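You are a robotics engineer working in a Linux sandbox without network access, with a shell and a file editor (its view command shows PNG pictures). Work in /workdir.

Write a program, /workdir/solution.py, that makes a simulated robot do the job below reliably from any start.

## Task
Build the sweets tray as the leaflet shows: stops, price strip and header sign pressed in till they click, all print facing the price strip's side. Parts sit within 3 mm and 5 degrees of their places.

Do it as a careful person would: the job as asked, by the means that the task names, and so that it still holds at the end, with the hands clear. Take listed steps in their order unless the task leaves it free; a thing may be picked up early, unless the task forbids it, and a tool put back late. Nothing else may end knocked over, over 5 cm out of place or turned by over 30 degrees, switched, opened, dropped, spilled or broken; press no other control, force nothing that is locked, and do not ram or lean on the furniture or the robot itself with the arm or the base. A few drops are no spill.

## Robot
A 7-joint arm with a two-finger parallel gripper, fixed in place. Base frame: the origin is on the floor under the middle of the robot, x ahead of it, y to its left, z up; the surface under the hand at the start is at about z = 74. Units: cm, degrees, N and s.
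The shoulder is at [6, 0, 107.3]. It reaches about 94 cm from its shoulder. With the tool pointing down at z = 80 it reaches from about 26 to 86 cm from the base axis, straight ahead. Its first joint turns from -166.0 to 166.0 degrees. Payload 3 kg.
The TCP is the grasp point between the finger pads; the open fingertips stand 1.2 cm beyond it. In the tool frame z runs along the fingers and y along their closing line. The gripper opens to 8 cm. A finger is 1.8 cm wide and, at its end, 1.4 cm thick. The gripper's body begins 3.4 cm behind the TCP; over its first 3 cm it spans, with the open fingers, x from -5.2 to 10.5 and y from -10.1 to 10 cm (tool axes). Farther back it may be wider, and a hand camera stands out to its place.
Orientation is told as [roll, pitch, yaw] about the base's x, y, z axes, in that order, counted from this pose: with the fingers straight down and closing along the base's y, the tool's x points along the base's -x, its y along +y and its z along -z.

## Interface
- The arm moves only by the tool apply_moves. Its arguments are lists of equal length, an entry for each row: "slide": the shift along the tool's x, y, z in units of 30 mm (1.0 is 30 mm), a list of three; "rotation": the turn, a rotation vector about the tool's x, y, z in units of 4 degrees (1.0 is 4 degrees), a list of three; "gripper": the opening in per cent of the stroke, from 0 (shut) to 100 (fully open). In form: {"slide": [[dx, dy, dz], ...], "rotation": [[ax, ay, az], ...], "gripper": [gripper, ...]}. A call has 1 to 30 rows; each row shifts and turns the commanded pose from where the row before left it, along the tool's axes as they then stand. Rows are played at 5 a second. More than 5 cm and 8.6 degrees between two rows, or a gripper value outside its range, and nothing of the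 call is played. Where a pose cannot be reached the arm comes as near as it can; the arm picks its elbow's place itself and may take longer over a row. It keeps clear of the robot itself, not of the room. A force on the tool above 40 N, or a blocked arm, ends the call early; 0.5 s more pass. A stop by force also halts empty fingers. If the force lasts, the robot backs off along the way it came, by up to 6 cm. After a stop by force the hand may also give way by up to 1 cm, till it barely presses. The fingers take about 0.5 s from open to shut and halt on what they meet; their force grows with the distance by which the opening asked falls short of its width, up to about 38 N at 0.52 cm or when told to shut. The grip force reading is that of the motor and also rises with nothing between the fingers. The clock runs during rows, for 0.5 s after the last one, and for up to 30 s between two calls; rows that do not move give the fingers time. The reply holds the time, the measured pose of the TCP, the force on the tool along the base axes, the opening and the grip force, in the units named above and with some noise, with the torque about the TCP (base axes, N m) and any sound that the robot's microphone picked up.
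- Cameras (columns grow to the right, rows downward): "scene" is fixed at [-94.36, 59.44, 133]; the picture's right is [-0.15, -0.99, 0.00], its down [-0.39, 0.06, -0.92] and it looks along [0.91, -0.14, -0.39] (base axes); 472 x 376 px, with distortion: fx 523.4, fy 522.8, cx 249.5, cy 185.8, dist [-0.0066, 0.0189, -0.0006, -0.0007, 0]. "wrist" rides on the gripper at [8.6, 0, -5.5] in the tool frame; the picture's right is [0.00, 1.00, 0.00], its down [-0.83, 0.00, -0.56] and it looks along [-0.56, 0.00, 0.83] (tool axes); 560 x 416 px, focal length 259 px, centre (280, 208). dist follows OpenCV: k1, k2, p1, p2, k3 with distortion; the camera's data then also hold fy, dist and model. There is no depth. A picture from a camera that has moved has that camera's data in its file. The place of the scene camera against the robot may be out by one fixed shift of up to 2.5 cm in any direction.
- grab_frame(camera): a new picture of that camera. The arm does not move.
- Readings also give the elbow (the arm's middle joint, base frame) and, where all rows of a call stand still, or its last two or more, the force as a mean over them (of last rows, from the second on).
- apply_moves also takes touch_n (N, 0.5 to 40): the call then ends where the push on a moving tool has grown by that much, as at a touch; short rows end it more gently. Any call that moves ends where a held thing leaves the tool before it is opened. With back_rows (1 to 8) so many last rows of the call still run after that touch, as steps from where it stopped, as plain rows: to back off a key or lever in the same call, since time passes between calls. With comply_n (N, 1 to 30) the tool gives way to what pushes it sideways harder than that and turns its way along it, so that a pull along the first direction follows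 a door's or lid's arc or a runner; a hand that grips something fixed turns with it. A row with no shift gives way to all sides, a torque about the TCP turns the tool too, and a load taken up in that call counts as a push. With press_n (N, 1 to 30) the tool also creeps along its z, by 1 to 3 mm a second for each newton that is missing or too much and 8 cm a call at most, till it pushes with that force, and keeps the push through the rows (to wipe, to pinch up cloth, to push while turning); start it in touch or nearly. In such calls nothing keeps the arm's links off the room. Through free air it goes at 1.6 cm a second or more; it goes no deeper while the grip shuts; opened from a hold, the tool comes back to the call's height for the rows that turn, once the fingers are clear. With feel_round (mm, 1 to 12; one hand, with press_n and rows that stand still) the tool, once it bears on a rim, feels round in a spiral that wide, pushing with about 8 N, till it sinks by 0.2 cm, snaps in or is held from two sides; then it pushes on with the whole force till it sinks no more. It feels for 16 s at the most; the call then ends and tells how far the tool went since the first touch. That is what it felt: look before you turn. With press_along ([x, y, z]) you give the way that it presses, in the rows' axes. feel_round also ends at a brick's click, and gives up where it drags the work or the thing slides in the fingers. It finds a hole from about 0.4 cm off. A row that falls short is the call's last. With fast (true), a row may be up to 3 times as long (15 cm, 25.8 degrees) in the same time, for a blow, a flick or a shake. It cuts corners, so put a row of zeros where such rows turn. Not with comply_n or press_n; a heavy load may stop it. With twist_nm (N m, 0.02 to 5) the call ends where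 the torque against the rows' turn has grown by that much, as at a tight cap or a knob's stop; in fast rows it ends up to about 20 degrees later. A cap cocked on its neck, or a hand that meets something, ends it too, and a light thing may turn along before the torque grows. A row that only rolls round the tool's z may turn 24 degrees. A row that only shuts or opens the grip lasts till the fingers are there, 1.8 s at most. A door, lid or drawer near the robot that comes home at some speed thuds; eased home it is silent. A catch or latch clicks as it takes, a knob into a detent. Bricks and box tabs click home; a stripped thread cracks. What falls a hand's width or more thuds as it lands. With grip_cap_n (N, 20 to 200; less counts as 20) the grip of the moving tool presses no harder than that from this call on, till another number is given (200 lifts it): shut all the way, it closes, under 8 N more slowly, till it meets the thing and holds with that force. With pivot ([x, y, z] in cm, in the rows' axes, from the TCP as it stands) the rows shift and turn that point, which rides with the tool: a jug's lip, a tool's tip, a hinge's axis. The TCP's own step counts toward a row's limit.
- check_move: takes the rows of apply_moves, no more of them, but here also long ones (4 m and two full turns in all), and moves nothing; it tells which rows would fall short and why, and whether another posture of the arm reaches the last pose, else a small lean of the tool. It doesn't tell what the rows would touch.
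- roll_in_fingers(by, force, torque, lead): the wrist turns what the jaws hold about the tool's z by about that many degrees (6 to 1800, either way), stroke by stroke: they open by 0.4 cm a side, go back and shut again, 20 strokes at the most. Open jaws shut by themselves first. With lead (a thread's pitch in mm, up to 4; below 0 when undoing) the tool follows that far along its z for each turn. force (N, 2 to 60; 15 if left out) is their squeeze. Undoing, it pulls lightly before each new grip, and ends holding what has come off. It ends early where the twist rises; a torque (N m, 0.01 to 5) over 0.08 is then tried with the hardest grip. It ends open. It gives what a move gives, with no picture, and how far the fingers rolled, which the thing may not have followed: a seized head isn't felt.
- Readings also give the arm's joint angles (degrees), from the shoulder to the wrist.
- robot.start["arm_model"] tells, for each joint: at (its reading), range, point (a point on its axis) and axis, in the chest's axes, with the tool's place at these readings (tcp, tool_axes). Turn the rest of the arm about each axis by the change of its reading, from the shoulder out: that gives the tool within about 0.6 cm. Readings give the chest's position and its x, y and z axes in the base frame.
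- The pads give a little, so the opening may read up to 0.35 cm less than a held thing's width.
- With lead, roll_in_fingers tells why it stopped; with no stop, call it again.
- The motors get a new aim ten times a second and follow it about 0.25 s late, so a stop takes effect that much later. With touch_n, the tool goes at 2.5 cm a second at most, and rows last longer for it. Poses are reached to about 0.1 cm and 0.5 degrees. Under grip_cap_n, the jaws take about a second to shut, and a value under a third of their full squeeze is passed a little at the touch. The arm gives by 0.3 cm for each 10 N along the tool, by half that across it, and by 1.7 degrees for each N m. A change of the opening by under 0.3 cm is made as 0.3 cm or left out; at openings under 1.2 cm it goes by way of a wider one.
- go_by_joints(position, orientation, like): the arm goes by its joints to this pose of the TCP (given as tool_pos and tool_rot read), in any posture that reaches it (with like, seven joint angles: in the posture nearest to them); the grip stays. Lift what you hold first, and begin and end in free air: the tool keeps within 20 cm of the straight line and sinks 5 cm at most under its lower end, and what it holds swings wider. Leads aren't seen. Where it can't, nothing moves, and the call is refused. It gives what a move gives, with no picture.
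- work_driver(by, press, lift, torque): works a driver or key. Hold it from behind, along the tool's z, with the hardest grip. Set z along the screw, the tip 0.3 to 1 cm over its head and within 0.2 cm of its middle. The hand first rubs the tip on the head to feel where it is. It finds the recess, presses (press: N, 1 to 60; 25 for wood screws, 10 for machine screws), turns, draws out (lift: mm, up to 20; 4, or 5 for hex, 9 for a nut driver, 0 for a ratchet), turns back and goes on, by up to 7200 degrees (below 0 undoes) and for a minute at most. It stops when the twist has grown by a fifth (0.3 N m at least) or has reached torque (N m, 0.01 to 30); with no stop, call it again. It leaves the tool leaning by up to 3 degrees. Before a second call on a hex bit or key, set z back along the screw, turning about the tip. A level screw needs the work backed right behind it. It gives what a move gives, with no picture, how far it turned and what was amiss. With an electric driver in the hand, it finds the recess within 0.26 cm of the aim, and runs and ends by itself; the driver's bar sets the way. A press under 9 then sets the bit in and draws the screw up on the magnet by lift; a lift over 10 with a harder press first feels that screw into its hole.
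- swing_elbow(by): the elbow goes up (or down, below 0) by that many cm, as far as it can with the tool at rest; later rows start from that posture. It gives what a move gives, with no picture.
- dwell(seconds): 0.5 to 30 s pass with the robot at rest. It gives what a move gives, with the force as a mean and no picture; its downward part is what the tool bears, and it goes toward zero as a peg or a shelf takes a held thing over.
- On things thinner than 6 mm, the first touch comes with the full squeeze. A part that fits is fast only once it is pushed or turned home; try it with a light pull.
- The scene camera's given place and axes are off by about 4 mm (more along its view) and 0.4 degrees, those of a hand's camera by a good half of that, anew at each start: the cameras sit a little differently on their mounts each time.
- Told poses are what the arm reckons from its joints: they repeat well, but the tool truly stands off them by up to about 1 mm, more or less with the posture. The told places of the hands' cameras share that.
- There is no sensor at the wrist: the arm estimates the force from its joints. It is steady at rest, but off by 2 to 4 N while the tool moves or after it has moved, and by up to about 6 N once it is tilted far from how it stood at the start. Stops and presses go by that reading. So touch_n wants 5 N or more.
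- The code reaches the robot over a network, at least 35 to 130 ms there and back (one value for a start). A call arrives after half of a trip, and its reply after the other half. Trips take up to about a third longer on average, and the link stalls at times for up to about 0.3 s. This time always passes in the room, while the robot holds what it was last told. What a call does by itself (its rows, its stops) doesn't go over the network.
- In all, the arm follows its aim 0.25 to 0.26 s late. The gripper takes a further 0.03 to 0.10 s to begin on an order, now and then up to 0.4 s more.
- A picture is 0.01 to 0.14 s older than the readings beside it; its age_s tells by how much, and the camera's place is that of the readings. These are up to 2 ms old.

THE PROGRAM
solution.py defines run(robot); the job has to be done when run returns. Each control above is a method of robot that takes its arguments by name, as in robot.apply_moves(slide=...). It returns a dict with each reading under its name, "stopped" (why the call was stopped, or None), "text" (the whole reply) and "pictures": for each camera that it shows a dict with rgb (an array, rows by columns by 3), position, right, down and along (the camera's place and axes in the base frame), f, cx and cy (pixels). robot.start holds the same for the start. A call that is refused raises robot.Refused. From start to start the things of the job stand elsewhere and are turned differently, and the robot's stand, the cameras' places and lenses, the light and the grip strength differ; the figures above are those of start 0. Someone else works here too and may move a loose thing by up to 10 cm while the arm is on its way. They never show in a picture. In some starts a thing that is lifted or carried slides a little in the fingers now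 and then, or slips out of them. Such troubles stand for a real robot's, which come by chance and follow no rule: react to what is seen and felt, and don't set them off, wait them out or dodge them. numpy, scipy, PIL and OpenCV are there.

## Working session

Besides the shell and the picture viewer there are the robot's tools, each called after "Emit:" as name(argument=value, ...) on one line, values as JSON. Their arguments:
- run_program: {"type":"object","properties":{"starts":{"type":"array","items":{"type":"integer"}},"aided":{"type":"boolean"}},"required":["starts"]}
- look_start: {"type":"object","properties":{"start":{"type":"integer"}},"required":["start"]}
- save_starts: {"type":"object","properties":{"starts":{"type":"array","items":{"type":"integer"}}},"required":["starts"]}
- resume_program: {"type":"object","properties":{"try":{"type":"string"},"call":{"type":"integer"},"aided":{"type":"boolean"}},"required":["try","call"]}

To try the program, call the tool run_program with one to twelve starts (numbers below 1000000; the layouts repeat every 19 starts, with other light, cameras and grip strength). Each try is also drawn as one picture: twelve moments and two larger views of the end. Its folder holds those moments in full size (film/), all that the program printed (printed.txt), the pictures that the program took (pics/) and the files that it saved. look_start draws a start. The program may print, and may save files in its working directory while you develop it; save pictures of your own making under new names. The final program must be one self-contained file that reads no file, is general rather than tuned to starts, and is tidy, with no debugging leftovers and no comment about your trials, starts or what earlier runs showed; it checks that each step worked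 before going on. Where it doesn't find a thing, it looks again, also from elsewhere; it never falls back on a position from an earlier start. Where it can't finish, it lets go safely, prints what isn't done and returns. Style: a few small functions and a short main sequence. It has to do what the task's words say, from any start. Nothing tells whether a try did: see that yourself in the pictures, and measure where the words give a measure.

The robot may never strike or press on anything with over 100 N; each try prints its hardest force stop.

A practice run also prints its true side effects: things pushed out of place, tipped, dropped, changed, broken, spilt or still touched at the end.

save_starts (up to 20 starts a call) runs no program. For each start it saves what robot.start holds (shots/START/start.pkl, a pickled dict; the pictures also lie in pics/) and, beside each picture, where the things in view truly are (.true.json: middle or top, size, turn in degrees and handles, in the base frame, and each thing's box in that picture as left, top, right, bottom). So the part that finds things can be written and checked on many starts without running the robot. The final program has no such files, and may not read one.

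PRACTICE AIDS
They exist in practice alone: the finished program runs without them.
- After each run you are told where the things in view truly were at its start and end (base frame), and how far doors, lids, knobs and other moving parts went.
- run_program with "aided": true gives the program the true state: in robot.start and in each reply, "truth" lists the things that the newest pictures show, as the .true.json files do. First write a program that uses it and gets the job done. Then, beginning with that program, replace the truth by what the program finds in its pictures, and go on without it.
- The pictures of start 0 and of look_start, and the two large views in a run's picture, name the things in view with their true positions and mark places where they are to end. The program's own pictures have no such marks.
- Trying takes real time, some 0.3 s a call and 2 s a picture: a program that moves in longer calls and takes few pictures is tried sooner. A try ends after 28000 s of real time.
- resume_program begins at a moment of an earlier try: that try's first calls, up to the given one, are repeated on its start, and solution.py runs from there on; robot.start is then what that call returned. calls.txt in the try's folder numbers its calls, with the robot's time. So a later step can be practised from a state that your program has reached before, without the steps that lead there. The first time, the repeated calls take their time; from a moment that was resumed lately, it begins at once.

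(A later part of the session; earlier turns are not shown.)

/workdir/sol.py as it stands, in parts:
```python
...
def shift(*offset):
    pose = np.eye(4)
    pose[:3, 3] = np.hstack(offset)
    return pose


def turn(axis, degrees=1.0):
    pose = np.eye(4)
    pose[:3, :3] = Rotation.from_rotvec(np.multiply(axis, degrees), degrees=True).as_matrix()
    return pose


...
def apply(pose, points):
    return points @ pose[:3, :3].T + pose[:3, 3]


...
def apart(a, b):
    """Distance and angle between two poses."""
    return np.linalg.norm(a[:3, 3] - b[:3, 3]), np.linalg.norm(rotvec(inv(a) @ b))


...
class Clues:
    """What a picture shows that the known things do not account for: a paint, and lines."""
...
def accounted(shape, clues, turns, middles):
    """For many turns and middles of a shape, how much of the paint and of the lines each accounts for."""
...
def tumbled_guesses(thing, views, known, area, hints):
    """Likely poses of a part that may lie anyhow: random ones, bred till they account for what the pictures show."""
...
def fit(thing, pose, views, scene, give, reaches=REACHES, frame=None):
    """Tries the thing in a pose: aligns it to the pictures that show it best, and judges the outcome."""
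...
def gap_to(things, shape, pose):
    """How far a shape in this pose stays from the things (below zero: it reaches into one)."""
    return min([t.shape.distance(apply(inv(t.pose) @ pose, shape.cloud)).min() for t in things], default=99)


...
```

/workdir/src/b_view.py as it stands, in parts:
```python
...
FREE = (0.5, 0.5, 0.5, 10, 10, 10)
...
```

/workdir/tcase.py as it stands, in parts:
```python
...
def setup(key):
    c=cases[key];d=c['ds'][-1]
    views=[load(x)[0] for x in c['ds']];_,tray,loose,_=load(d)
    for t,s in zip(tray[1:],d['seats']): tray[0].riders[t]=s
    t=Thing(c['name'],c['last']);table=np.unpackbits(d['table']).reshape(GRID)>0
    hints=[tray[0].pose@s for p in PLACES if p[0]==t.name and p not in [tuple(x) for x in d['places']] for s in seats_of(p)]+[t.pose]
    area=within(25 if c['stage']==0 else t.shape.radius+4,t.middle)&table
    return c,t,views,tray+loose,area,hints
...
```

```bash
cd /workdir && cat src/e_bench.py
```

```text
# ---------------------------------------------------------------- keeping track of the table

# The leaflet's steps: for each part its name, its seat's x and y on the base, and its height over the deck.
STEPS = [
    [("wide rail", 0, WIDE_Y, 0), ("narrow rail", 0, NARROW_Y, 0)],
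    [("pusher", x, LANE_Y, 0) for x in LANES],
    [("divider", x, LANE_Y, 0) for x in WALLS],
    [("stop", x, STOP_Y, 0.5) for x in LANES],
    [("strip", 0, STRIP_Y, 0)],
    [(f"{colour} tag", x, STRIP_Y, 0.8) for colour, x in zip(("yellow", "green", "blue"), LANES)],
    [("header", 0, HEADER_Y, 0.15)],
]
PLACES = sum(STEPS, [])
CLICKING, LIFTABLE = ("stop", "strip", "header"), ("pusher", "divider", "tag")
RADII = np.linalg.norm(POINTS - SHOULDER[:2], axis=-1)
BEARINGS = np.degrees(np.arctan2(POINTS[..., 1], POINTS[..., 0] - SHOULDER[0]))


def within(radius, point):
    """A mask of the cells round a point."""
    return np.linalg.norm(POINTS - point[:2], axis=-1) < radius


def seats_of(place):
    """The poses on the base that fill a place."""
    name, x, y, height = place
    return [shift(x, y, DECK + height) @ turn(Z, angle) for angle in ((0, 180) if name in SYMMETRIC else (0,))]


def along_table(thing, pose):
    """The pose nearest to the given one that the thing can get to by sliding and turning on the table."""
    slide = (apply(pose, thing.shape.middle) - thing.middle) * [1, 1, 0]
    return shift(slide) @ about(thing.middle, turn(Z, rotvec(pose @ inv(thing.pose))[2])) @ thing.pose


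class Bench:
    """Knows where the things are, and keeps that up to date with the hand camera."""

    def __init__(self, robot):
        self.arm, self.planner = Arm(robot), Planner(Joints(robot.start))
        self.lost = [Thing(name) for name in PAINTS for _ in range(COUNTS.get(name, 1))]
        self.base, self.loose, self.sought, self.table = self.lost[0], [], set(), None
        self.held = self.hold = self.first_hold = self.sure = None

    def things(self, *but):
        return [thing for thing in self.base.group * (self.base not in self.lost) + self.loose if thing not in but]

    def obstacles(self):
        """Points of all things, also of lost ones where they were last."""
        return cloud_of(self.things() + [part for t in self.lost if t.pose is not None for part in t.group])

    def open(self, places):
        return [place for place in places if place not in [part.seated for part in self.base.riders]]

    def due(self):
        """The open places of the first step that is not done."""
        return next(filter(None, map(self.open, STEPS)), [])

    def seat(self, thing, place, seat):
        self.forget(thing)
        self.base.riders[thing], thing.seated, thing.pose = seat, place, self.base.pose @ seat

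    def forget(self, thing):
        self.lost, self.loose = ([other for other in group if other is not thing] for group in (self.lost, self.loose))
        self.base.riders.pop(thing, None)
        self.sought.discard(thing)
        thing.seated = None

    def lose(self, thing):
        log('LOST', thing.name)  #dev
        self.forget(thing)
        self.lost.append(thing)

    def found(self, thing, pose):
        """Notes where a thing is; a part that sits in an open seat counts as seated."""
        self.forget(thing)
        thing.put(pose)
        self.loose += [thing] * (thing is not self.base)
        for place, seat in self.open_seats(thing):
            if np.less(apart(self.base.pose @ seat, pose), (0.35, 4)).all():
                self.seat(thing, place, seat)
        log('  found', thing.name, told(thing), thing.seated, wrong(thing))  #dev

    def open_seats(self, thing):
        places = self.open(PLACES) if self.base not in self.lost else []
        return [(place, seat) for place in places if place[0] == thing.name for seat in seats_of(place)]

    def head_for(self, goal):
        """Moves the hand along a free way to the goal, or as low over it as is safe. Tells whether it got there."""
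        load = self.held and apply(self.hold, self.held.shape.cloud[::2])
        up, across, down = self.planner.way(self.arm.pose, goal, self.arm.opening, self.obstacles(), self.table, load)
        log('travel', np.round(place_from(goal)), 'top', round(max(p[2, 3] for p in across) - TABLE, 1), 'end', round(down[-1][2, 3] - goal[2, 3], 1))  #dev
        for poses, pace in ((up, 2.5), (across, 3.5 if self.held else 4.8), (down, 2.5)):
            if np.greater(apart(self.arm.pose, poses[-1]), (0.6, 1.5)).any() and self.arm.follow(poses, pace):
                raise Trouble(f"the arm was stopped on its way ({self.arm.reading['stopped']})")
        twist = self.arm.twist  #dev
        self.arm.raise_elbow()
        if self.arm.twist > 25 or twist > 50: log('  twist', twist, self.arm.reading['joint angles'])  #dev
        return np.less(apart(self.arm.pose, down[-1]), (1.0, 3)).all()

    def travel(self, goal):
        """Heads for the goal. If the shoulder has turned over, an empty hand first goes up to set that right."""
        arrived = self.head_for(goal)
        if self.arm.twist > 60 and not self.held:
            bearing, *_, spin = place_from(goal)
            self.head_for(pose_from([bearing, 56, 108, 0, 0, spin]))
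            self.arm.take_posture(self.planner.joints.solve(self.arm.pose[None])[0][0])
            log('UNTWIST', self.arm.reading['joint angles'], self.arm.reading['text'].split('\n')[12:])  #dev
            arrived = self.head_for(goal)
        if not arrived:
            raise OutOfReach("the arm did not get to its pose")

    def snap(self):
        self.arm.call("grab_frame", camera="wrist")
        view = View(self.arm.reading["pictures"]["wrist"], self.arm.pose, self.arm.width)
        keep(self, self.arm.reading, view)  #dev
        return view

    def visit(self, places):
        """Takes a picture from each of the places (bearing, radius, height, spin) that the hand can get to."""
        views = []
        for bearing, radius, height, spin in places:
            goal = pose_from([bearing, radius, height, 0, 0, spin])
            with contextlib.suppress(OutOfReach):
                if self.planner.joints.slack([goal])[0] > 0:
                    self.travel(goal)
                    views.append(self.snap())
        return views

    def overview(self, bearings):
        bearings = sorted(bearings, reverse=bool(place_from(self.arm.pose)[0] > np.mean(bearings)))
        return self.visit([(b, 36, 112, 0) for b in bearings] + [(b, 58, 110, 0) for b in bearings[::-1]])

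    def circle(self, point, height):
        """Pictures of a point from four sides."""
        bearing, radius = place_from(shift(point) @ DOWN)[:2]
        spins = sorted((-80, 0, 80, 170), reverse=bool(place_from(self.arm.pose)[5] > 45))
        radius = np.clip(radius - 2, 34, 76 - 0.3 * (height - 88))
        return self.visit([(bearing, radius, height, spin) for spin in spins])

    def detect(self, thing, views, area, tumbled=True, strict=False):
        """Looks for a lost thing in the pictures."""
        hints = [self.base.pose @ seat for _, seat in self.open_seats(thing)] + [thing.pose] * (thing.pose is not None)
        area = area & self.table & ((RADII < 100) | (thing.name == "carton"))
        best = detect(thing, views, self.things(thing), area, hints if tumbled and thing.kind in PINCHES else None)
        if best and (borne_out(best) or not strict):
            self.found(thing, best.pose)

    def survey(self):
        """Finds the things and calibrates the camera on them. Parts that are still in doubt then count as lost."""
        views = self.overview(range(-40, 86, 25))
        View.wood = table_tint(views)
        self.table = table_top(views)
        for thing in self.lost[:]:
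            self.detect(thing, views, True, tumbled=False)
        if self.base not in self.lost:
            views += self.circle(self.base.middle, 96)
        parts = [thing for thing in self.things() if thing.name not in PATCHES]
        align(parts, views, self.things(), ON_TABLE, np.r_[REACHES, REACHES[3:]], calibrate=True)
        log('mount', View.mount[:3, 3], rotvec(View.mount))  #dev
        for thing in parts:
            if not borne_out(fit(thing, thing.pose, views, self.things(thing), NUDGED)):
                self.lose(thing)

    def inspect(self, thing):
        """Finds out from close by, and from all sides, just how a part lies."""
        self.lose(thing)
        views = self.circle(thing.middle, thing.middle[2] + 13)
        self.track(views)
        self.detect(thing, views, within(thing.shape.radius + 4, thing.middle), strict=True)

    def search(self, needed):
        """Looks for the parts that are newly lost or needed now: round where each was last, then everywhere."""
        bearings = [b for b in range(-78, 123, 25) if self.table[(np.abs(BEARINGS - b) < 8) & (RADII < 85)].any()]
        for thing in [t for t in self.lost if t.name in needed or t.name not in PATCHES and t not in self.sought]:
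            for wide in (False, True):
                if thing in self.lost and (wide or thing.pose is not None):
                    views = self.overview(bearings) if wide else self.circle(thing.middle, 102)
                    self.track(views)
                    self.detect(thing, views, wide or within(25, thing.middle))
                    if thing not in self.lost and thing is not self.base:
                        self.inspect(thing)
            self.sought.update([thing] * (thing in self.lost))

    def track(self, views, wanted=None):
        """Updates the things that show well in the pictures; those that are gone count as lost."""
        for thing in self.things(*self.base.riders):
            scene = self.things(thing) + [self.held] * bool(self.held)
            enough = 0.06 if thing is wanted else 0.25
            good = [view for view in views if showing(thing, view, scene + [thing]) > enough]
            if good and thing.name not in PATCHES:
                outcome = fit(thing, thing.pose, good, scene, NUDGED)
                if thing is self.base:
                    steady = fit(thing, thing.pose, good, scene, UNTURNED, REACHES[3:])
                    outcome = steady if steady.edges > outcome.edges - 0.1 else outcome
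                note(thing, outcome, showing(thing, good[0], scene + [thing]), thing is wanted)  #dev
                if borne_out(outcome):
                    thing.put(along_table(thing, outcome.pose))
                elif thing is wanted or outcome.paint + outcome.edges < 0.8:
                    self.lose(thing)

    def watch_load(self, view):
        """Fits the held part to the picture, and looks further if it seems to have slid or swung in the fingers."""
        tool, scene, held = self.arm.pose, self.things(), self.held

        def attempt(drop, angle=None):
            start = shift(0, 0, -drop) @ tool @ self.first_hold
            if angle is not None:
                points = apply(start, held.shape.cloud)
                pinched = points[np.linalg.norm(apply(inv(tool), points)[:, ::2], axis=1).argmin()]
                start = about(pinched, turn(tool[:3, 1], angle)) @ start
            outcome = fit(held, start, [view], scene, IN_HAND if angle is None else SLIPPED, REACHES[2:], tool)
            doubt = 0.05 * (drop > 0) if angle is None else 0.17
            return outcome._replace(score=outcome.exact + outcome.score / 8 - doubt)

        best = first = attempt(0)
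        if best.score < 1.1:
            best = best_of([best] + [attempt(drop) for drop in np.arange(0.2, 3, 0.2)])
        if best.score < 0.9:
            angles = np.arange(-8, 9) * 20 / max(held.shape.radius, 4)
            best = best_of([best] + [attempt(drop, angle) for drop in (0, 0.6, 1.2) for angle in angles])
        log('  in hand', offset(tool @ self.first_hold, best.pose, tool), np.array(first[:4]), ('SLID', np.array(best[:4])) if best is not first else '', 'w', self.arm.width, wrong(held, best.pose))  #dev
        held.pose, self.hold, self.sure = best.pose, inv(tool) @ best.pose, best.score > 0.62
        if best is not first:
            self.first_hold = self.hold

    def look(self, wanted=None):
        """Takes a picture and updates what it shows, also how the held part sits in the hand."""
        view = self.snap()
        if self.held and self.arm.width < 0.1:
            raise Trouble(f"the {self.held.name} slipped out")
        if self.held:
            self.watch_load(view)
        self.track([view], wanted)
        if wanted in self.lost:
            raise Trouble(f"the {wanted.name} is not where it was")
        return view

    def check(self, part, views):
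        """Whether the pictures show a seated part in its seat, and the right way round."""
        outcome, turned = (fit(part, part.pose @ turn(Z, angle), views, self.things(part), NUDGED)
                           for angle in (0, 180))
        log('  check', part.name, offset(part.pose, outcome.pose, part.pose), np.array(outcome[:3]), np.array(turned[:3]))  #dev
        backwards = (part.name not in SYMMETRIC and turned.paint > outcome.paint + 0.1
                     and turned.edges > outcome.edges - 0.08)
        return borne_out(outcome) and np.less(apart(outcome.pose, part.pose), (0.3, 4)).all() and not backwards

    def stages(self, thing, rests):
        """Poses at free spots of the table in which the part could be set down."""
        free = np.ones(GRID, np.uint8)
        free[cells_of(self.obstacles())] = 0
        inside = cv2.distanceTransform(self.table.astype(np.uint8), cv2.DIST_L2, 3) * CELL
        room = np.minimum(cv2.distanceTransform(free, cv2.DIST_L2, 3) * CELL, 2 * (inside - 2)) - thing.shape.radius
        merit = (np.minimum(room, 11) - 0.3 * np.maximum(np.abs(RADII - 58) - 10, 0)
                 - 0.06 * np.linalg.norm(POINTS - thing.middle[:2], axis=-1))
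        merit[(room < 1.5) | (np.abs(RADII - 56) > 18)] = -NEVER
        poses = []
        for _ in range(2):
            if merit.max() > -NEVER:
                spot = POINTS[np.unravel_index(merit.argmax(), GRID)]
                merit[within(20, spot)] = -NEVER
                poses += [shift(spot, TABLE) @ turn(Z, yaw) @ rest for yaw in range(0, 360, 45) for rest in rests]
        return poses
```

```bash
cd /workdir && cat src/f_skills.py; cat tcase.py; cat x_drop.py; cat mkcases.py
```

```text
# ---------------------------------------------------------------- handling the parts

# The strip is let go on its pins, as the fingers find no room lower down.
LET_GO = {"strip": 0.9}


def widest_opening(bench, thing, tool, least):
    """As wide an opening for the approach as there is room for."""
    obstacles = cloud_of(bench.things(thing))
    return max([least] + [opening for opening in np.minimum(least + np.array([0.4, 0.8, 1.4]), 8.0)
                          if gaps_at(tool, opening, obstacles)[0] > 0.3 and heights_of(tool[None], opening)[0] > 0.08])


def take(bench, move):
    """Pinches a part, checks that it is held, and lifts it."""
    arm, thing = bench.arm, move.thing
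    grip, width, _ = (column[move.grip] for column in bench.planner.grips[thing.kind])

    def goal():
        return skewed(thing.pose @ grip, move.skew)

    arm.opening = widest_opening(bench, thing, goal(), least_opening(width, move.skew))
    bench.travel(goal() @ BACK)
    missing = len(bench.lost)
    bench.look(thing)
    if len(bench.lost) > missing:
        raise Trouble(f"the {bench.lost[-1].name} is not where it was")
    if arm.lower(goal() @ BACK, goal()):
        raise Trouble(f"the hand met something on its way to the {thing.name}")
    bench.look(thing)
    off = apart(arm.pose, goal())[0]
    if off > 0.6 or off > 0.17 and arm.feel([goal()]):
        raise Trouble(f"the fingers are not round the {thing.name}")
    arm.grip(0)
    log('  gripped', arm.width, width, arm.reading['grip_force'], arm.reading['contact_force'], offset(goal(), arm.pose, arm.pose))  #dev
    square = width - 0.45 < arm.width < width + 0.25
    if arm.width < 0.1 or not (square or any(move.skew)):
        bench.lose(thing)
        raise Trouble(f"the fingers missed the {thing.name}")
    miss, hold = inv(arm.pose) @ goal(), inv(arm.pose) @ thing.pose
    if square:
        hold = shift(miss[:3, 3] * [1, 0, 1]) @ turn(Y, rotvec(miss)[1]) @ inv(grip)
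    bench.forget(thing)
    bench.held, bench.hold, bench.first_hold = thing, hold, hold
    if arm.lift(1.5, 0.6):
        raise Trouble(f"the {thing.name} did not come up")
    if any(move.skew):
        put_down(bench)
        bench.inspect(thing)


def let_go(bench):
    """Opens the fingers a little and draws them back."""
    arm = bench.arm
    bench.held = None
    arm.ease()
    arm.grip(least_opening(arm.width + 0.1))
    arm.go(arm.pose @ BACK)


def set_down(bench, pose):
    """Stands or lays the held part on the table."""
    thing = bench.held
    bench.travel(shift(0, 0, 2.5) @ pose @ inv(bench.hold))
    planned = bench.hold
    bench.look()
    if bench.sure and apart(planned, bench.hold)[1] < 5:
        goal = shift(0, 0, -0.1) @ pose @ inv(bench.hold)
    else:
        goal = shift(0, 0, -1.0) @ pose @ inv(planned)
    bench.arm.lower(goal, pace=0.3)
    log('  set down', bool(bench.arm.reading['stopped']), bench.arm.reading['contact_force'], (bench.arm.pose @ bench.hold - pose)[2, 3].round(2))  #dev
    let_go(bench)
    bench.found(thing, pose)
    bench.look(thing)


def slide(bench, thing, push):
    """Draws or pushes a part along with the fingertips, if that can be done, to where it may be pinched."""
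    arm = bench.arm
    plan = thing.slides < 6 and bench.planner.slide_for(thing, bench.things(thing), bench.table, push)
    if not plan:
        return False
    (tool, offset), before = plan, thing.middle
    log('PUSH' if push else 'DRAG', thing.name, told(thing), place_from(tool), tool[:3, 3] - thing.middle, offset)  #dev
    thing.slides += 1
    arm.opening = 0
    bench.travel(tool @ BACK)
    bench.look(thing)
    tool = shift(thing.middle - before) @ tool
    if push:
        arm.lower(tool @ BACK, tool, shift(offset) @ tool, pace=0.3)
        log('  pushed', (arm.pose - tool)[:3, 3], arm.reading['contact_force'], arm.reading['text'].split('\n')[12:])  #dev
    elif arm.lower(tool @ BACK, tool, shift(0, 0, -2.1 * HOVER) @ tool, pace=0.3) and apart(arm.pose, tool)[0] < 1:
        log('  on it', (arm.pose - tool)[:3, 3], arm.reading['contact_force'], arm.reading['text'].split('\n')[12:])  #dev
        pressed = shift(0, 0, -0.11) @ arm.pose
        for start, end in itertools.pairwise(shift(offset * part) @ pressed for part in (0, 0.5, 1)):
            arm.play([start] + line(start, end, 0.1))
            log('  dragged', (arm.pose - tool)[:3, 3], arm.reading['contact_force'], arm.reading['text'].split('\n')[12:])  #dev
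    thing.put(shift((arm.pose - tool)[:2, 3], 0) @ thing.pose)
    arm.go(arm.pose @ BACK)
    bench.inspect(thing)
    return True


def put_down(bench):
    """Puts the held part on a free spot, turning it as little as may be."""
    thing, arm = bench.held, bench.arm
    now = thing.pose = arm.pose @ bench.hold
    poses = np.array(bench.stages(thing, thing.shape.rests)).reshape(-1, 4, 4)
    costs = bench.planner.costs(poses @ inv(bench.hold), least_opening(arm.width), bench.obstacles())
    costs += 6 * (1 - poses[:, 2, :3] @ now[2, :3]) + [apart(pose, now)[1] / 180 for pose in poses]
    if costs.min(initial=NEVER) >= NEVER:
        raise Trouble(f"no spot for the {thing.name}")
    set_down(bench, poses[costs.argmin()])


def press(arm):
    """Pushes straight down, harder each time, till there is a click."""
    clicks = arm.clicks
    for force in (22, 29, 36):
        if arm.clicks == clicks:
            z = arm.pose[2, 3]  #dev
            arm.lift(-1.0 - 0.03 * force, 0.1, touch_n=force)
            log('  press', force, round(arm.pose[2, 3] - z, 2), arm.reading['contact_force'], arm.reading['text'].split('\n')[12:])  #dev
            arm.ease()
    return arm.clicks > clicks


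def insert(bench, seat):
    """Lowers the held part into its seat on the tray. Gives how far above it the hand has stopped."""
    arm, thing = bench.arm, bench.held

    def above(height):
        return shift(0, 0, height) @ bench.base.pose @ seat @ inv(bench.hold)

    def look():
        bench.look(bench.base)
        cramped = bench.planner.costs(above(depth)[None], arm.width, cloud_of(bench.things()))[0] >= NEVER
        if not bench.sure or cramped and np.greater(apart(planned, bench.hold), (0.25, 3)).any():
            raise Trouble(f"the {thing.name} has slid too far in the fingers")

    depth, planned = LET_GO.get(thing.kind, 0), bench.hold
    bench.travel(above(3.8))
    look()
    arm.lower(above(2.3))
    for _ in range(2):
        look()
        start = arm.aim(above(2.3), apply(bench.hold, np.zeros(3)))
        log('  aimed', offset(above(2.3), arm.pose, bench.base.pose @ seat))  #dev
        way_down = 2.3 - depth + 0.15 + apart(inv(planned), inv(bench.hold))[0]
        arm.feel([start, shift(0, 0, -way_down) @ start], pace=0.25, touch=FIRM)
        log('  inserted', 'left', round((arm.pose - above(depth))[2, 3], 2), bool(arm.reading['stopped']), offset(above(depth), arm.pose, bench.base.pose @ seat), arm.reading['contact_force'], arm.reading['text'].split('\n')[12:])  #dev
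        if arm.width > 0.1 and (arm.pose - above(depth))[2, 3] > 0.5:
            arm.feel_round()
            log('  then left', round((arm.pose - above(depth))[2, 3], 2))  #dev
        left = (arm.pose - above(depth))[2, 3]
        if arm.width < 0.1:
            raise Trouble(f"the {thing.name} slipped out")
        if left < 0.72:
            return left
        arm.go(above(2.3), 0.6)
    raise Trouble(f"the {thing.name} does not go into its seat")


def seat_part(bench, place, seat):
    """Sets the held part in, presses it if it is to click, and makes sure that it sits."""
    arm, thing, clicks = bench.arm, bench.held, bench.arm.clicks
    left = insert(bench, seat)
    if thing.kind in CLICKING and thing.kind not in LET_GO:
        thing.clicked = arm.clicks > clicks or press(arm)
    let_go(bench)
    bench.seat(thing, place, seat)
    sits = bench.check(thing, [bench.look()]) and left < 0.35
    if not sits and not thing.clicked:
        bench.inspect(thing)


def press_home(bench, thing):
    """Presses a seated part in with the shut fingertips, at its middle and then near its ends."""
    arm = bench.arm
    arm.opening = 0
    for x in (0, -0.78, 0.78, 0):
        def tools():
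            top = thing.pose @ shift(x * thing.shape.high[0], 0, thing.shape.high[2] + TIP[:, 2].max())
            return np.array([top @ turn(Z, spin) @ DOWN for spin in (90, -90)])
        side = bench.planner.costs(shift(0, 0, 0.4) @ tools(), 0, bench.obstacles()).argmin()
        bench.travel(shift(0, 0, 4) @ tools()[side])
        bench.look(bench.base)
        clicks = arm.clicks
        arm.lower(tools()[side], pace=0.3)
        log('  top', round((arm.pose - tools()[side])[2, 3], 2))  #dev
        if (arm.pose - tools()[side])[2, 3] > 0.5:
            arm.lift(6)
            bench.inspect(thing)
            raise Trouble(f"the {thing.name} stands too high")
        thing.clicked = arm.clicks > clicks or press(arm)
        arm.lift(6)
        if thing.clicked:
            return
    print(f"The {thing.name} is down and was pressed hard, but no click was heard.")
    thing.clicked = True


def recover(bench):
    """Frees the hand after a step that failed."""
    arm = bench.arm
    if bench.held and arm.width > 0.1:
        try:
            return put_down(bench)
        except FAULTS:
            log('TROUBLE in recover', traceback.format_exc()[-300:])  #dev
            if bench.held and arm.width > 0.1:
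                arm.lower(shift(0, 0, TABLE - arm.pose[2, 3]) @ arm.pose)
    if bench.held:
        bench.held.pose = arm.pose @ bench.hold
        bench.lose(bench.held)
    if bench.held or arm.pose[2, 3] < TABLE + 12:
        let_go(bench)


# ---------------------------------------------------------------- the order of the work

def goals_for(bench, thing, place):
    """The poses that fill a place or, without a place, those at free spots of the table with the same side up."""
    if place:
        return [shift(0, 0, LET_GO.get(thing.kind, 0)) @ bench.base.pose @ seat for seat in seats_of(place)]
    up = settled(thing.shape, thing.pose)[2, :3]
    return bench.stages(thing, [rest for rest in thing.shape.rests if rest[2, :3] @ up > 0.95])


def can_grip(bench, thing, poses, gone=(), skews=(SQUARE,)):
    """Whether the part could be gripped in one of the poses, if some other parts were gone."""
    return any(bench.planner.grip_costs(thing, pose, bench.things(thing, *gone), skew).min() < NEVER
               for pose in poses for skew in skews)


def best_move(bench, pairs, skews):
    """The cheapest move of a part towards its place: straight there, or else by setting it down for a new grip."""
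    for level, limit in enumerate((7, 30, NEVER)):
        moves = []
        for thing, place in pairs:
            rests = thing.shape.rests
            rests = ([], [r for r in rests if max(r[2, 2], r[2, :3] @ thing.pose[2, :3]) > 0.95], rests)[level]
            goals, stages = goals_for(bench, thing, place), bench.stages(thing, rests)
            moves.append((bench.planner.first_move(thing, goals, stages, bench.things(thing), skews), place))
        move, place = min(moves, key=lambda pair: pair[0].cost)
        if move.cost < limit:
            return move, place
    return None


def clearing_move(bench, thing, place, skews, movable):
    """A move that takes one of the movable parts out of the way of a part or of its place, if that helps."""
    def free(gone):
        return can_grip(bench, thing, [thing.pose], gone, skews) and can_grip(bench, thing, goals, gone)

    def distance(other):
        return min(thing.shape.distance(apply(inv(pose), cloud_of([other]))).min() for pose in [thing.pose] + goals)

    goals = goals_for(bench, thing, place)
    blockers = sorted((other for other in movable if other is not thing and other.kind in PINCHES), key=distance)[:8]
    if free([]) or not free(blockers):
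        return None
    for other in sorted(blockers[::-1], key=lambda other: can_grip(bench, other, [other.pose])):
        if free(set(blockers) - {other}):
            blockers.remove(other)
    return best_move(bench, [(other, None) for other in blockers], [SQUARE])


def carry_out(bench, move, place):
    """Takes a part and brings it to its seat, or to a spot on the table. A grip that fails costs more from then on."""
    thing, grips = move.thing, bench.planner.grips[move.thing.kind]
    seats = zip(seats_of(place), goals_for(bench, thing, place)) if place else []
    seat = next((seat for seat, goal in seats if np.allclose(goal, move.goal)), None)
    log('MOVE', thing.name, told(thing), 'cost', round(move.cost, 1), 'grip', grips.poses[move.grip][:3, 3], grips.widths[move.grip], 'lean', round(np.degrees(np.arccos(np.clip(-(thing.pose @ grips.poses[move.grip])[2, 2], -1, 1)))), 'skew', move.skew, place if seat is not None else ('stage' if place else 'clear', move.goal[2, :3]))  #dev
    upright, weakness = thing.pose[2, 2] > 0.9, grips.weakness[move.grip]
    grips.weakness[move.grip] = 2 * weakness + 0.5
    take(bench, move)
    if bench.held and seat is not None:
        seat_part(bench, place, seat)
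    elif bench.held:
        set_down(bench, move.goal)
        if thing.kind == "tag" and not upright:
            bench.inspect(thing)
    grips.weakness[move.grip] = weakness


def next_parts(bench):
    """The parts to go on with, each with its place if that is due. What has fallen on other things goes first."""
    places = {place[0]: place for place in bench.due()[::-1]}
    parts = [thing for thing in bench.loose if thing.kind in PINCHES]
    fallen = [part for part in parts if np.greater(apart(settled(part.shape, part.pose), part.pose), (0.6, 10)).any()]
    return [(part, places.get(part.name)) for part in fallen or [part for part in parts if part.name in places]]


def advance(bench):
    """Makes one move towards filling the places that are due, by the gentlest means that will do."""
    pairs, liftable = next_parts(bench), [part for part in bench.base.riders if part.kind in LIFTABLE]
    if not pairs:
        raise Trouble(f"the {bench.due()[0][0]} is not to be found")
    for skews, unseat in (([SQUARE], False), (SKEWS, False), ([SQUARE], True)):
        clearing = (clearing_move(bench, *pair, skews, bench.loose + liftable * unseat) for pair in pairs)
        choice = best_move(bench, pairs, skews) or next(filter(None, clearing), None)
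        if choice:
            return carry_out(bench, *choice)
        for thing, place in pairs:
            if can_grip(bench, thing, goals_for(bench, thing, place)) and slide(bench, thing, push=unseat):
                return None
    bench.lose(pairs[0][0])
    raise Trouble(f"no way to bring the {pairs[0][0].name} to its seat")


def unclicked(bench):
    return [part for part in bench.base.riders if part.kind in CLICKING and not part.clicked]


def review(bench):
    """Looks the tray over from all sides, inspects the parts in doubt, and tells whether all are in."""
    views = bench.circle(bench.base.middle, 96)
    bench.track(views)
    for part in list(bench.base.riders):
        if not bench.check(part, views) and not part.clicked:
            bench.inspect(part)
    return bool(views) and not bench.due() and bench.base not in bench.lost


def go_on(bench):
    """Does the next piece of work. Tells whether the tray is done."""
    at_hand = [thing.name for thing in bench.loose]
    bench.search(["base"] + [place[0] for place in bench.due() if place[0] not in at_hand])
    if bench.base in bench.lost:
        raise Trouble("the base is not to be found")
    if unclicked(bench):
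        press_home(bench, unclicked(bench)[0])
    elif bench.due():
        advance(bench)
    else:
        return review(bench)
    return False


def build(bench):
    """Goes on till the tray is done, or till too much effort has gone into one part."""
    effort = collections.Counter()
    while effort[len(bench.base.riders)] < 36:
        effort[len(bench.base.riders)] += 1
        try:
            if go_on(bench):
                return
        except FAULTS as fault:
            log('TROUBLE', '' if isinstance(fault, Trouble) else traceback.format_exc(), bench.arm.reading['text'].split('\n')[12:])  #dev
            print(f"Trying again: {fault}.")
            effort[len(bench.base.riders)] += 2
            recover(bench)
    raise Trouble("the work does not get any further")


def run(robot):
    bench = Bench(robot)
    try:
        bench.survey()
        build(bench)
        print("The tray is built.")
    except FAULTS as fault:
        log(traceback.format_exc())  #dev
        print(f"Stopped: {fault}. Not set in: {[place[0] for place in bench.open(PLACES)]}.",
              f"Not clicked: {[part.name for part in unclicked(bench)]}.")
        with contextlib.suppress(*FAULTS):
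            recover(bench)
from dbg import *
import sol
sol.log=lambda *a:None
cases=pickle.load(open('cases.pkl','rb'))
def setup(key):
    c=cases[key];d=c['ds'][-1]
    views=[load(x)[0] for x in c['ds']];_,tray,loose,_=load(d)
    for t,s in zip(tray[1:],d['seats']): tray[0].riders[t]=s
    t=Thing(c['name'],c['last']);table=np.unpackbits(d['table']).reshape(GRID)>0
    hints=[tray[0].pose@s for p in PLACES if p[0]==t.name and p not in [tuple(x) for x in d['places']] for s in seats_of(p)]+[t.pose]
    area=within(25 if c['stage']==0 else t.shape.radius+4,t.middle)&table
    return c,t,views,tray+loose,area,hints
def ontray(key):
    c=cases[key];return not c['truth'] or any(abs(apply(inv(c['ds'][-1]['tray'][0][1]),np.array(u['centre']))[:2]).max()<15 for u in c['truth'])
def test(key):
    c,t,views,known,area,hints=setup(key);t0=time.time()
    b=detect(t,views,known,area,hints)
    e=''
    if b and c['truth']:
        m=apply(b.pose,t.shape.middle);u=min(c['truth'],key=lambda u:np.linalg.norm(m-u['centre']));e=f"err {np.linalg.norm(m-u['centre']):.1f} tilt {np.degrees(np.arccos(b.pose[2,2].clip(-1,1))):.0f}/{u['tilt']}"
    return f"{key[0][:3]}_{key[0][9:]}:{key[1]} s{c['stage']} {t.name} {b and np.array(b[:3])} {e} {time.time()-t0:.0f}s"+(' BAD' if not b or not borne_out(b) or e and float(e.split()[1])>.45 else ''),b and b.pose
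if __name__=='__main__':
    from multiprocessing import Pool
    keys=[k for k in cases if (ontray(k) if sys.argv[1]=='tray' else not ontray(k) if sys.argv[1]=='table' else any(a in f'{k[0]}:{k[1]}' or a==cases[k]['name'] for a in sys.argv[1:]))]
    out=Pool(2).map(test,keys,1)
    for s,p in out:
        if 'BAD' in s or '-v' in sys.argv: print(s)
    print(sum('BAD' in s for s,p in out),'bad of',len(out))

_insert = insert
DROP = dict(rng=None, done=set())
def insert(bench, seat):
    arm, thing = bench.arm, bench.held
    if DROP['rng'] is None:
        DROP['rng'] = np.random.default_rng(int(abs(bench.base.middle[0]) * 1000))
    rng = DROP['rng']
    chance = {'pusher': .25, 'divider': .3, 'stop': .4, 'tag': .35, 'header': .7, 'strip': .4}.get(thing.kind, .25)
    if thing.kind not in DROP['done'] and rng.random() < chance:
        DROP['done'].add(thing.kind)
        goal = shift(0, 0, 3.8) @ bench.base.pose @ seat @ inv(bench.hold)
        back = unit((arm.pose - goal)[:3, 3] * [1, 1, 0]) * 10 * rng.random() ** 2
        try:
            bench.travel(shift(back) @ goal)
        except OutOfReach:
            bench.travel(goal)
        log('TESTDROP', thing.name, 'back', back @ bench.base.pose[:3, :3], 'height', (arm.pose - goal)[2, 3].round(1) + 3.8)
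        arm.grip(min(8, arm.width + 1.2)); arm.play([arm.pose] * 3)
        arm.lift(3); arm.grip(0)
        raise Trouble('test drop')
    return _insert(bench, seat)
from dbg import *
import glob,re,os
cases=pickle.load(open('cases.pkl','rb')) if os.path.exists('cases.pkl') else {}
for pat in sys.argv[1:]:
  for f in sorted(glob.glob(f'runs/{pat}*/printed.txt')):
    run=f.split('/')[1];S=None
    L=open(f).read().split('\n')
    for i,l in enumerate(L):
        if 'TESTDROP' in l or 'Trying again' in l and ('left the tool' in l or 'slipped out' in l) or 'TROUBLE' in l and 'left the tool' in l and not 'Trying' in L[i+1]:
            lost=[m for m in L[i:i+30] if ' LOST ' in m][:1]
            if not lost: continue
            name=lost[0].split('LOST ')[1].strip()
            S=S or shots(run)
            det=[m for m in L[i:i+80] if f' detect {name}' in m][:2]
            for k,m in enumerate(det):
                n=int(re.search(r'p(\d+)',m)[1]);n0=int(re.search(r'p(\d+)',(lost+det)[k])[1])
                if n-n0>4 or n-n0<2: continue
                ds=[S[j] for j in range(n0+1,n+1)]
                d=ds[-1];known=d['tray']+d['loose'];kind=Thing(name).kind
                tr={tuple(u['centre']):u for x in ds for u in x['truth'] if TN.get(u['name'])==kind and 'centre' in u}
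                tr=[u for u in tr.values() if all(np.linalg.norm(Thing(*x).middle-u['centre'])>.6 for x in known if Thing(x[0]).kind==kind)]
                last=[p for nm,p in d['lost'] if nm==name and p is not None]
                if last: cases[run,n]=dict(name=name,ds=ds,truth=tr,last=last[-1],stage=k)
pickle.dump(cases,open('cases.pkl','wb'));print(len(cases))
```

```bash
cd /workdir && export OMP_NUM_THREADS=1 OPENBLAS_NUM_THREADS=1 && python build.py && cat build.py && cat dbg.py && time python tcase.py table -v
```

```text
1878 lines
import os,sys,re
src=''.join(open(f'/workdir/src/{n}').read() for n in sorted(os.listdir('/workdir/src')) if n.endswith('.py'))
if 'final' in sys.argv:
    src=''.join(l for l in src.splitlines(True) if not l.rstrip().endswith('#dev'))
else:
    src+=open('/workdir/hooks.py').read()
    for extra in sys.argv[1:]: src+=open(extra).read()
open('/workdir/solution.py','w').write(src)
compile(src,'solution.py','exec')
print(len(src.splitlines()),'lines')
from dv import *
def shots(run):
    out={}
    with open(f'runs/{run}/shots.pkl','rb') as f:
        while True:
            try: d=pickle.load(f)
            except EOFError: break
            out[d['n']]=d
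    return out
def load(d):
    pic=dict(d['pic']);pic['rgb']=cv2.imdecode(pic['rgb'],1)
    View.mount=d['mount'];View.wood=d['wood']
    v=View(pic,d['tool'],d['width'])
    tray=[Thing(*x) for x in d['tray']];loose=[Thing(*x) for x in d['loose']]
    held=d['held'] and Thing(d['held'][0],d['tool']@d['held'][1])
    return v,tray,loose,held
if __name__=='__main__':
    S=shots(sys.argv[1]);ims=[]
    for n in sys.argv[2:]:
        raw=n.endswith('r');n=int(n.rstrip('r'))
        v,tray,loose,held=load(S[n]);im=draw(v,[] if raw else tray+loose+([held] if held else []))
        cv2.putText(im,str(n),(5,30),0,1,(0,255,255),2);ims.append(im)
    mont(ims,'v/a.png',2 if len(ims)<5 else 3,(.9 if len(ims)<5 else .6) if len(ims)>1 else 1.3)
031_4002:76 s0 stop [2.63 0.95 0.78] err 0.2 tilt 72/72 5s
031_4002:80 s1 stop [2.74 0.98 0.87] err 0.1 tilt 73/72 5s
031_4002:95 s0 stop [2.88 0.97 0.91] err 0.1 tilt 98/97 5s
031_4002:99 s1 stop [2.86 0.95 0.91] err 0.1 tilt 98/97 5s
031_4006:47 s0 divider [2.78 0.99 0.78] err 0.1 tilt 0/0 7s
031_4006:51 s1 divider [2.77 0.99 0.78] err 0.1 tilt 0/0 7s
031_4007:406 s0 stop [2.85 0.95 0.9 ] err 0.0 tilt 98/97 5s
031_4007:410 s1 stop [2.86 0.96 0.9 ] err 0.0 tilt 98/97 5s
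031_4007:467 s0 green tag [2.65 0.8  0.85] err 0.0 tilt 0/0 5s
031_4007:471 s1 green tag [2.76 0.86 0.9 ] err 0.0 tilt 0/0 4s
023_1901:97 s0 stop [2.13 0.78 0.43] err 0.5 tilt 0/180 4s BAD
023_1901:101 s1 stop [2.68 0.89 0.79] err 0.1 tilt 180/180 4s
023_1901:140 s0 green tag [2.69 0.86 0.83] err 0.2 tilt 0/0 4s
023_1901:144 s1 green tag [2.72 0.88 0.85] err 0.1 tilt 0/0 4s
023_1911:68 s0 stop [2.85 0.95 0.9 ] err 0.1 tilt 98/97 5s
023_1911:72 s1 stop [2.88 0.95 0.93] err 0.1 tilt 98/97 4s
023_1912:57 s0 divider [2.79 1.   0.79] err 0.0 tilt 99/99 6s
023_1912:61 s1 divider [2.81 1.   0.81] err 0.1 tilt 99/99 6s
023_1912:101 s0 divider [2.73 1.   0.81] err 0.1 tilt 0/0 5s
023_1912:105 s1 divider [2.67 0.99 0.76] err 0.1 tilt 0/0 5s
023_1912:116 s0 stop [2.86 0.96 0.9 ] err 0.1 tilt 98/97 4s
023_1912:120 s1 stop [2.81 0.96 0.86] err 0.1 tilt 98/97 4s
017_10:128 s0 green tag [2.53 0.76 0.77] err 0.1 tilt 0/0 4s
017_10:132 s1 green tag [2.71 0.84 0.87] err 0.1 tilt 0/0 4s
017_2:116 s0 stop [2.64 0.88 0.76] err 0.1 tilt 0/0 5s
017_2:120 s1 stop [2.77 0.92 0.85] err 0.1 tilt 0/0 5s
017_6:57 s0 divider [2.76 0.99 0.77] err 0.1 tilt 0/0 6s
017_6:61 s1 divider [2.83 0.99 0.84] err 0.1 tilt 0/0 5s
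017_6:86 s0 stop [2.89 0.96 0.93] err 0.1 tilt 98/97 5s
017_6:90 s1 stop [2.9  0.97 0.94] err 0.1 tilt 98/97 5s
017_6:100 s0 stop [2.92 0.97 0.95] err 0.1 tilt 98/97 5s
017_6:104 s1 stop [2.91 0.97 0.95] err 0.1 tilt 98/97 5s
017_6:166 s0 blue tag [2.55 0.85 0.71] err 0.2 tilt 90/90 5s
017_6:170 s1 blue tag [2.61 0.86 0.75] err 0.1 tilt 90/90 5s
1 bad of 34
real	1m24.273s
user	2m35.164s
sys	0m8.952s
```

```bash
cd /workdir && export OMP_NUM_THREADS=1 OPENBLAS_NUM_THREADS=1 && cat two.py && python tcase.py divider -v && python two.py 031_start4001:57r,56r 031_start4007:70r,71r
```

```text
from dbg import *
ims=[]
for a in sys.argv[1:]:
    run,ns=a.split(':');S=shots(run)
    for n in ns.split(','):
        raw=n.endswith('r');n=int(n.rstrip('r'))
        v,tray,loose,held=load(S[n]);im=draw(v,[] if raw else tray+loose+([held] if held else []))
        cv2.putText(im,run+' '+str(n),(5,30),0,1,(0,255,255),2);ims.append(im)
mont(ims,'v/a.png',2 if len(ims)<5 else 3,(.8 if len(ims)<5 else .55) if len(ims)>1 else 1.2)
031_4001:57 s0 divider [2.09 0.84 0.25] err 12.8 tilt 0/18 6s BAD
031_4001:61 s1 divider [2.54 0.98 0.72] err 0.2 tilt 21/18 7s
031_4002:62 s0 divider [2.68 0.93 0.76] err 0.1 tilt 0/0 5s
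031_4002:66 s1 divider [2.72 0.92 0.81] err 0.1 tilt 0/0 5s
031_4003:61 s0 divider [2.68 1.   0.79] err 0.1 tilt 0/0 6s
031_4003:65 s1 divider [2.71 1.   0.81] err 0.1 tilt 0/0 6s
031_4004:57 s0 divider [2.25 0.96 0.79] err 0.1 tilt 0/0 6s
031_4004:61 s1 divider [2.66 0.97 0.83] err 0.1 tilt 0/0 6s
031_4006:47 s0 divider [2.78 0.99 0.78] err 0.1 tilt 0/0 7s
031_4006:51 s1 divider [2.77 0.99 0.78] err 0.1 tilt 0/0 7s
031_4007:67 s0 divider [2.1  0.86 0.25] err 8.6 tilt 0/99 6s BAD
031_4007:71 s1 divider [2.15 0.87 0.29] err 8.5 tilt 0/99 7s BAD
023_1912:57 s0 divider [2.79 1.   0.79] err 0.0 tilt 99/99 7s
023_1912:61 s1 divider [2.81 1.   0.81] err 0.1 tilt 99/99 6s
023_1912:101 s0 divider [2.73 1.   0.81] err 0.1 tilt 0/0 6s
023_1912:105 s1 divider [2.67 0.99 0.76] err 0.1 tilt 0/0 6s
017_6:57 s0 divider [2.76 0.99 0.77] err 0.1 tilt 0/0 6s
017_6:61 s1 divider [2.83 0.99 0.84] err 0.1 tilt 0/0 6s
3 bad of 18
```

View /workdir/v/a.png

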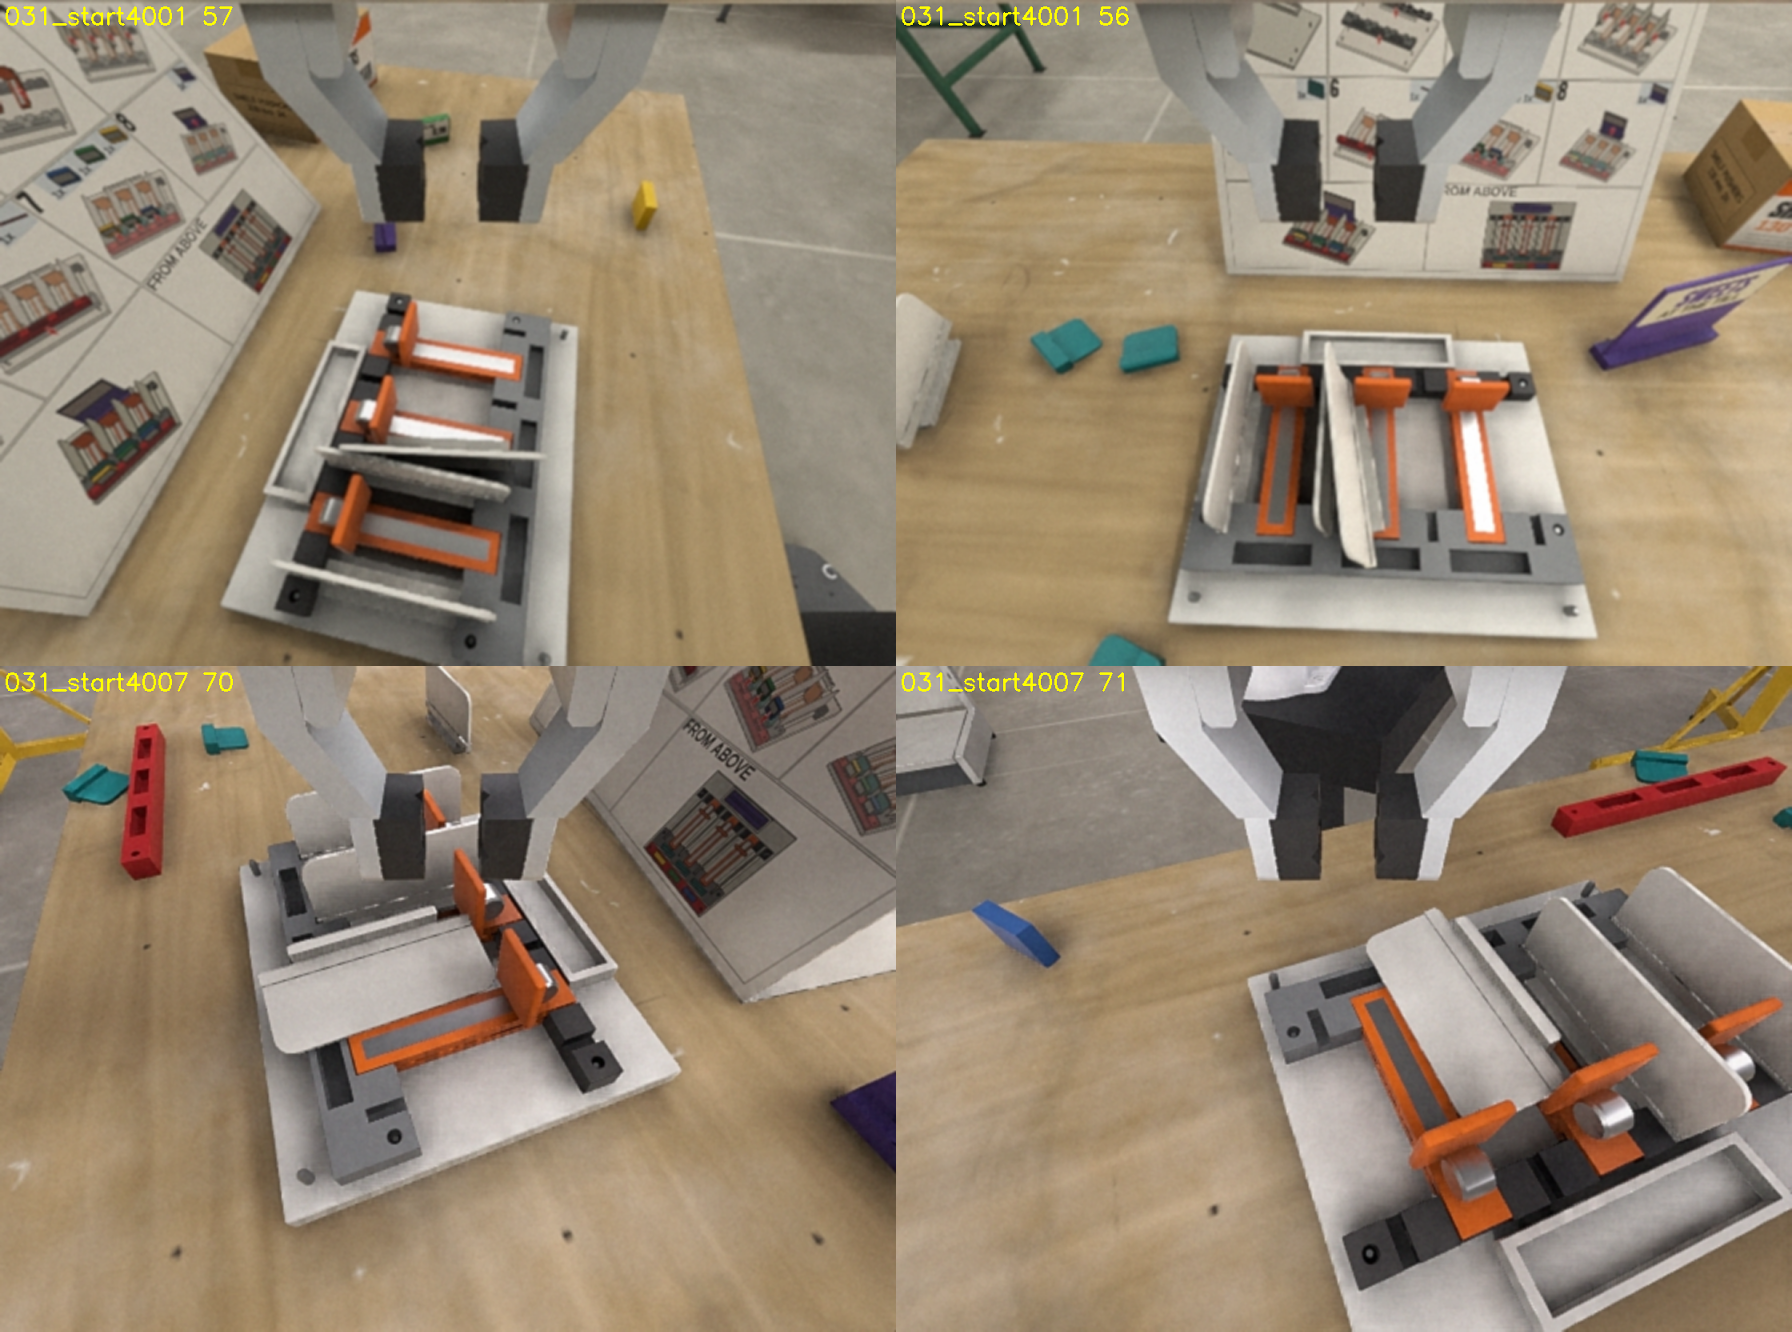

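```bash
cd /workdir && export OMP_NUM_THREADS=1 OPENBLAS_NUM_THREADS=1 && cat > t24.py <<'E'
from tcase import *
for key in [k for k in cases if k[0].endswith('4007') and k[1] in (67,71) or k[0].endswith('4001') and k[1]==57]:
    c,t,views,known,area,hints=setup(key)
    u=c['truth'][0];print(key,u['centre'],t.middle,[x['centre'] for x in c['truth']])
    clues=[Clues(v,'white',known) for v in views]
    rng=np.random.default_rng(0)
    R=Rotation.random(40000,random_state=1);M=np.array(u['centre'])+rng.normal(size=(40000,3))*.15
    s=accounted(t.shape,clues,R,M);k=s.argmax()
    pose=shift(M[k])@turn(R[k].as_rotvec(degrees=True))@shift(-t.shape.middle)
    f=fit(t,pose,views,known,FREE);f=fit(t,f.pose,views,known,FREE)
    sc=lambda p:accounted(t.shape,clues,Rotation.from_matrix(p[None,:3,:3]),apply(p,t.shape.middle)[None])[0]
    print('true',s.max(),sc(f.pose),np.array(f[:3]),gap_to(known,t.shape,f.pose),apply(f.pose,t.shape.middle))
    for p in tumbled_guesses(t,views,known,area,hints)[:8]:
        g=fit(t,p,views,known,FREE)
        print('  ',round(sc(p)),np.round(apart(p,f.pose),1),np.array(g[:3]),round(gap_to(known,t.shape,g.pose),2),apply(p,t.shape.middle))
E
python t24.py
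```

```text
('031_start4001', 57) [51.7, 47.8, 80.5] [52.53 49.23 90.08] [[51.7, 47.8, 80.5]]
true 76.20047769454902 70.35990829087737 [2.31 0.9  0.42] -0.1555483467541825 [51.54 47.81 80.23]
   86 [  1.5 170.5] [2.14 0.83 0.32] -0.4 [51.65 46.19 81.2 ]
   86 [ 0.8 34.6] [2.21 0.88 0.36] -0.71 [52.79 47.62 80.36]
   85 [ 1.2 21.1] [2.14 0.9  0.34] -0.6 [52.16 46.82 79.57]
   84 [ 0.9 27.9] [2.18 0.82 0.37] -0.41 [52.25 46.56 79.84]
   83 [  1.3 174.9] [2.25 0.88 0.39] -0.43 [51.99 46.66 79.86]
   82 [  0.7 170.6] [2.15 0.87 0.29] -0.41 [51.51 45.81 80.52]
   82 [ 0.4 12.5] [2.27 0.91 0.37] -0.38 [51.98 47.29 80.39]
   82 [  1.5 172.5] [2.22 0.88 0.35] -0.41 [51.08 45.46 80.11]
('031_start4007', 67) [50.4, 39.3, 78.1] [50.12 43.34 90.06] [[50.4, 39.3, 78.1]]
true 82.47270176690665 67.69790488994505 [2.57 0.98 0.6 ] -0.411426287857218 [50.41 39.31 77.76]
   106 [  1.7 132. ] [2.06 0.76 0.32] -0.41 [48.18 41.85 79.89]
   104 [  1.4 104.4] [2.18 0.78 0.43] -0.17 [48.57 40.84 80.7 ]
   102 [  1.8 102.7] [2.25 0.82 0.46] -0.4 [48.85 40.87 79.85]
   99 [  1.4 101.8] [2.26 0.84 0.45] -0.41 [49.43 41.53 80.39]
   98 [ 1.2 94.3] [2.25 0.81 0.47] -0.43 [48.89 41.48 79.93]
('031_start4007', 71) [50.4, 39.3, 78.1] [58.45 36.58 78.87] [[50.4, 39.3, 78.1]]
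true 100.79155124455079 115.31873321334807 [2.87 0.99 0.89] 0.02607910041807404 [50.41 39.3  78.15]
   126 [  2.2 117.9] [2.13 0.83 0.36] -0.39 [48.5  41.15 79.85]
   122 [ 2.5 88.3] [2.24 0.92 0.38] -0.42 [49.28 40.19 79.45]
   119 [ 2.2 75.9] [2.25 0.84 0.49] -0.26 [50.98 41.47 81.06]
   119 [ 1. 20.] [2.18 0.97 0.36] -0.41 [49.84 39.73 78.43]
   118 [ 2.1 76.9] [2.22 0.93 0.35] -0.39 [50.08 40.42 79.61]
   118 [ 2.7 97.1] [2.17 0.81 0.4 ] -0.55 [50.1  42.13 80.27]
   117 [ 1.3 38.3] [2.09 0.97 0.3 ] -0.4 [50.1  39.65 78.85]
   117 [ 1.9 64.4] [2.24 0.96 0.34] -0.41 [49.53 40.18 79.29]
```

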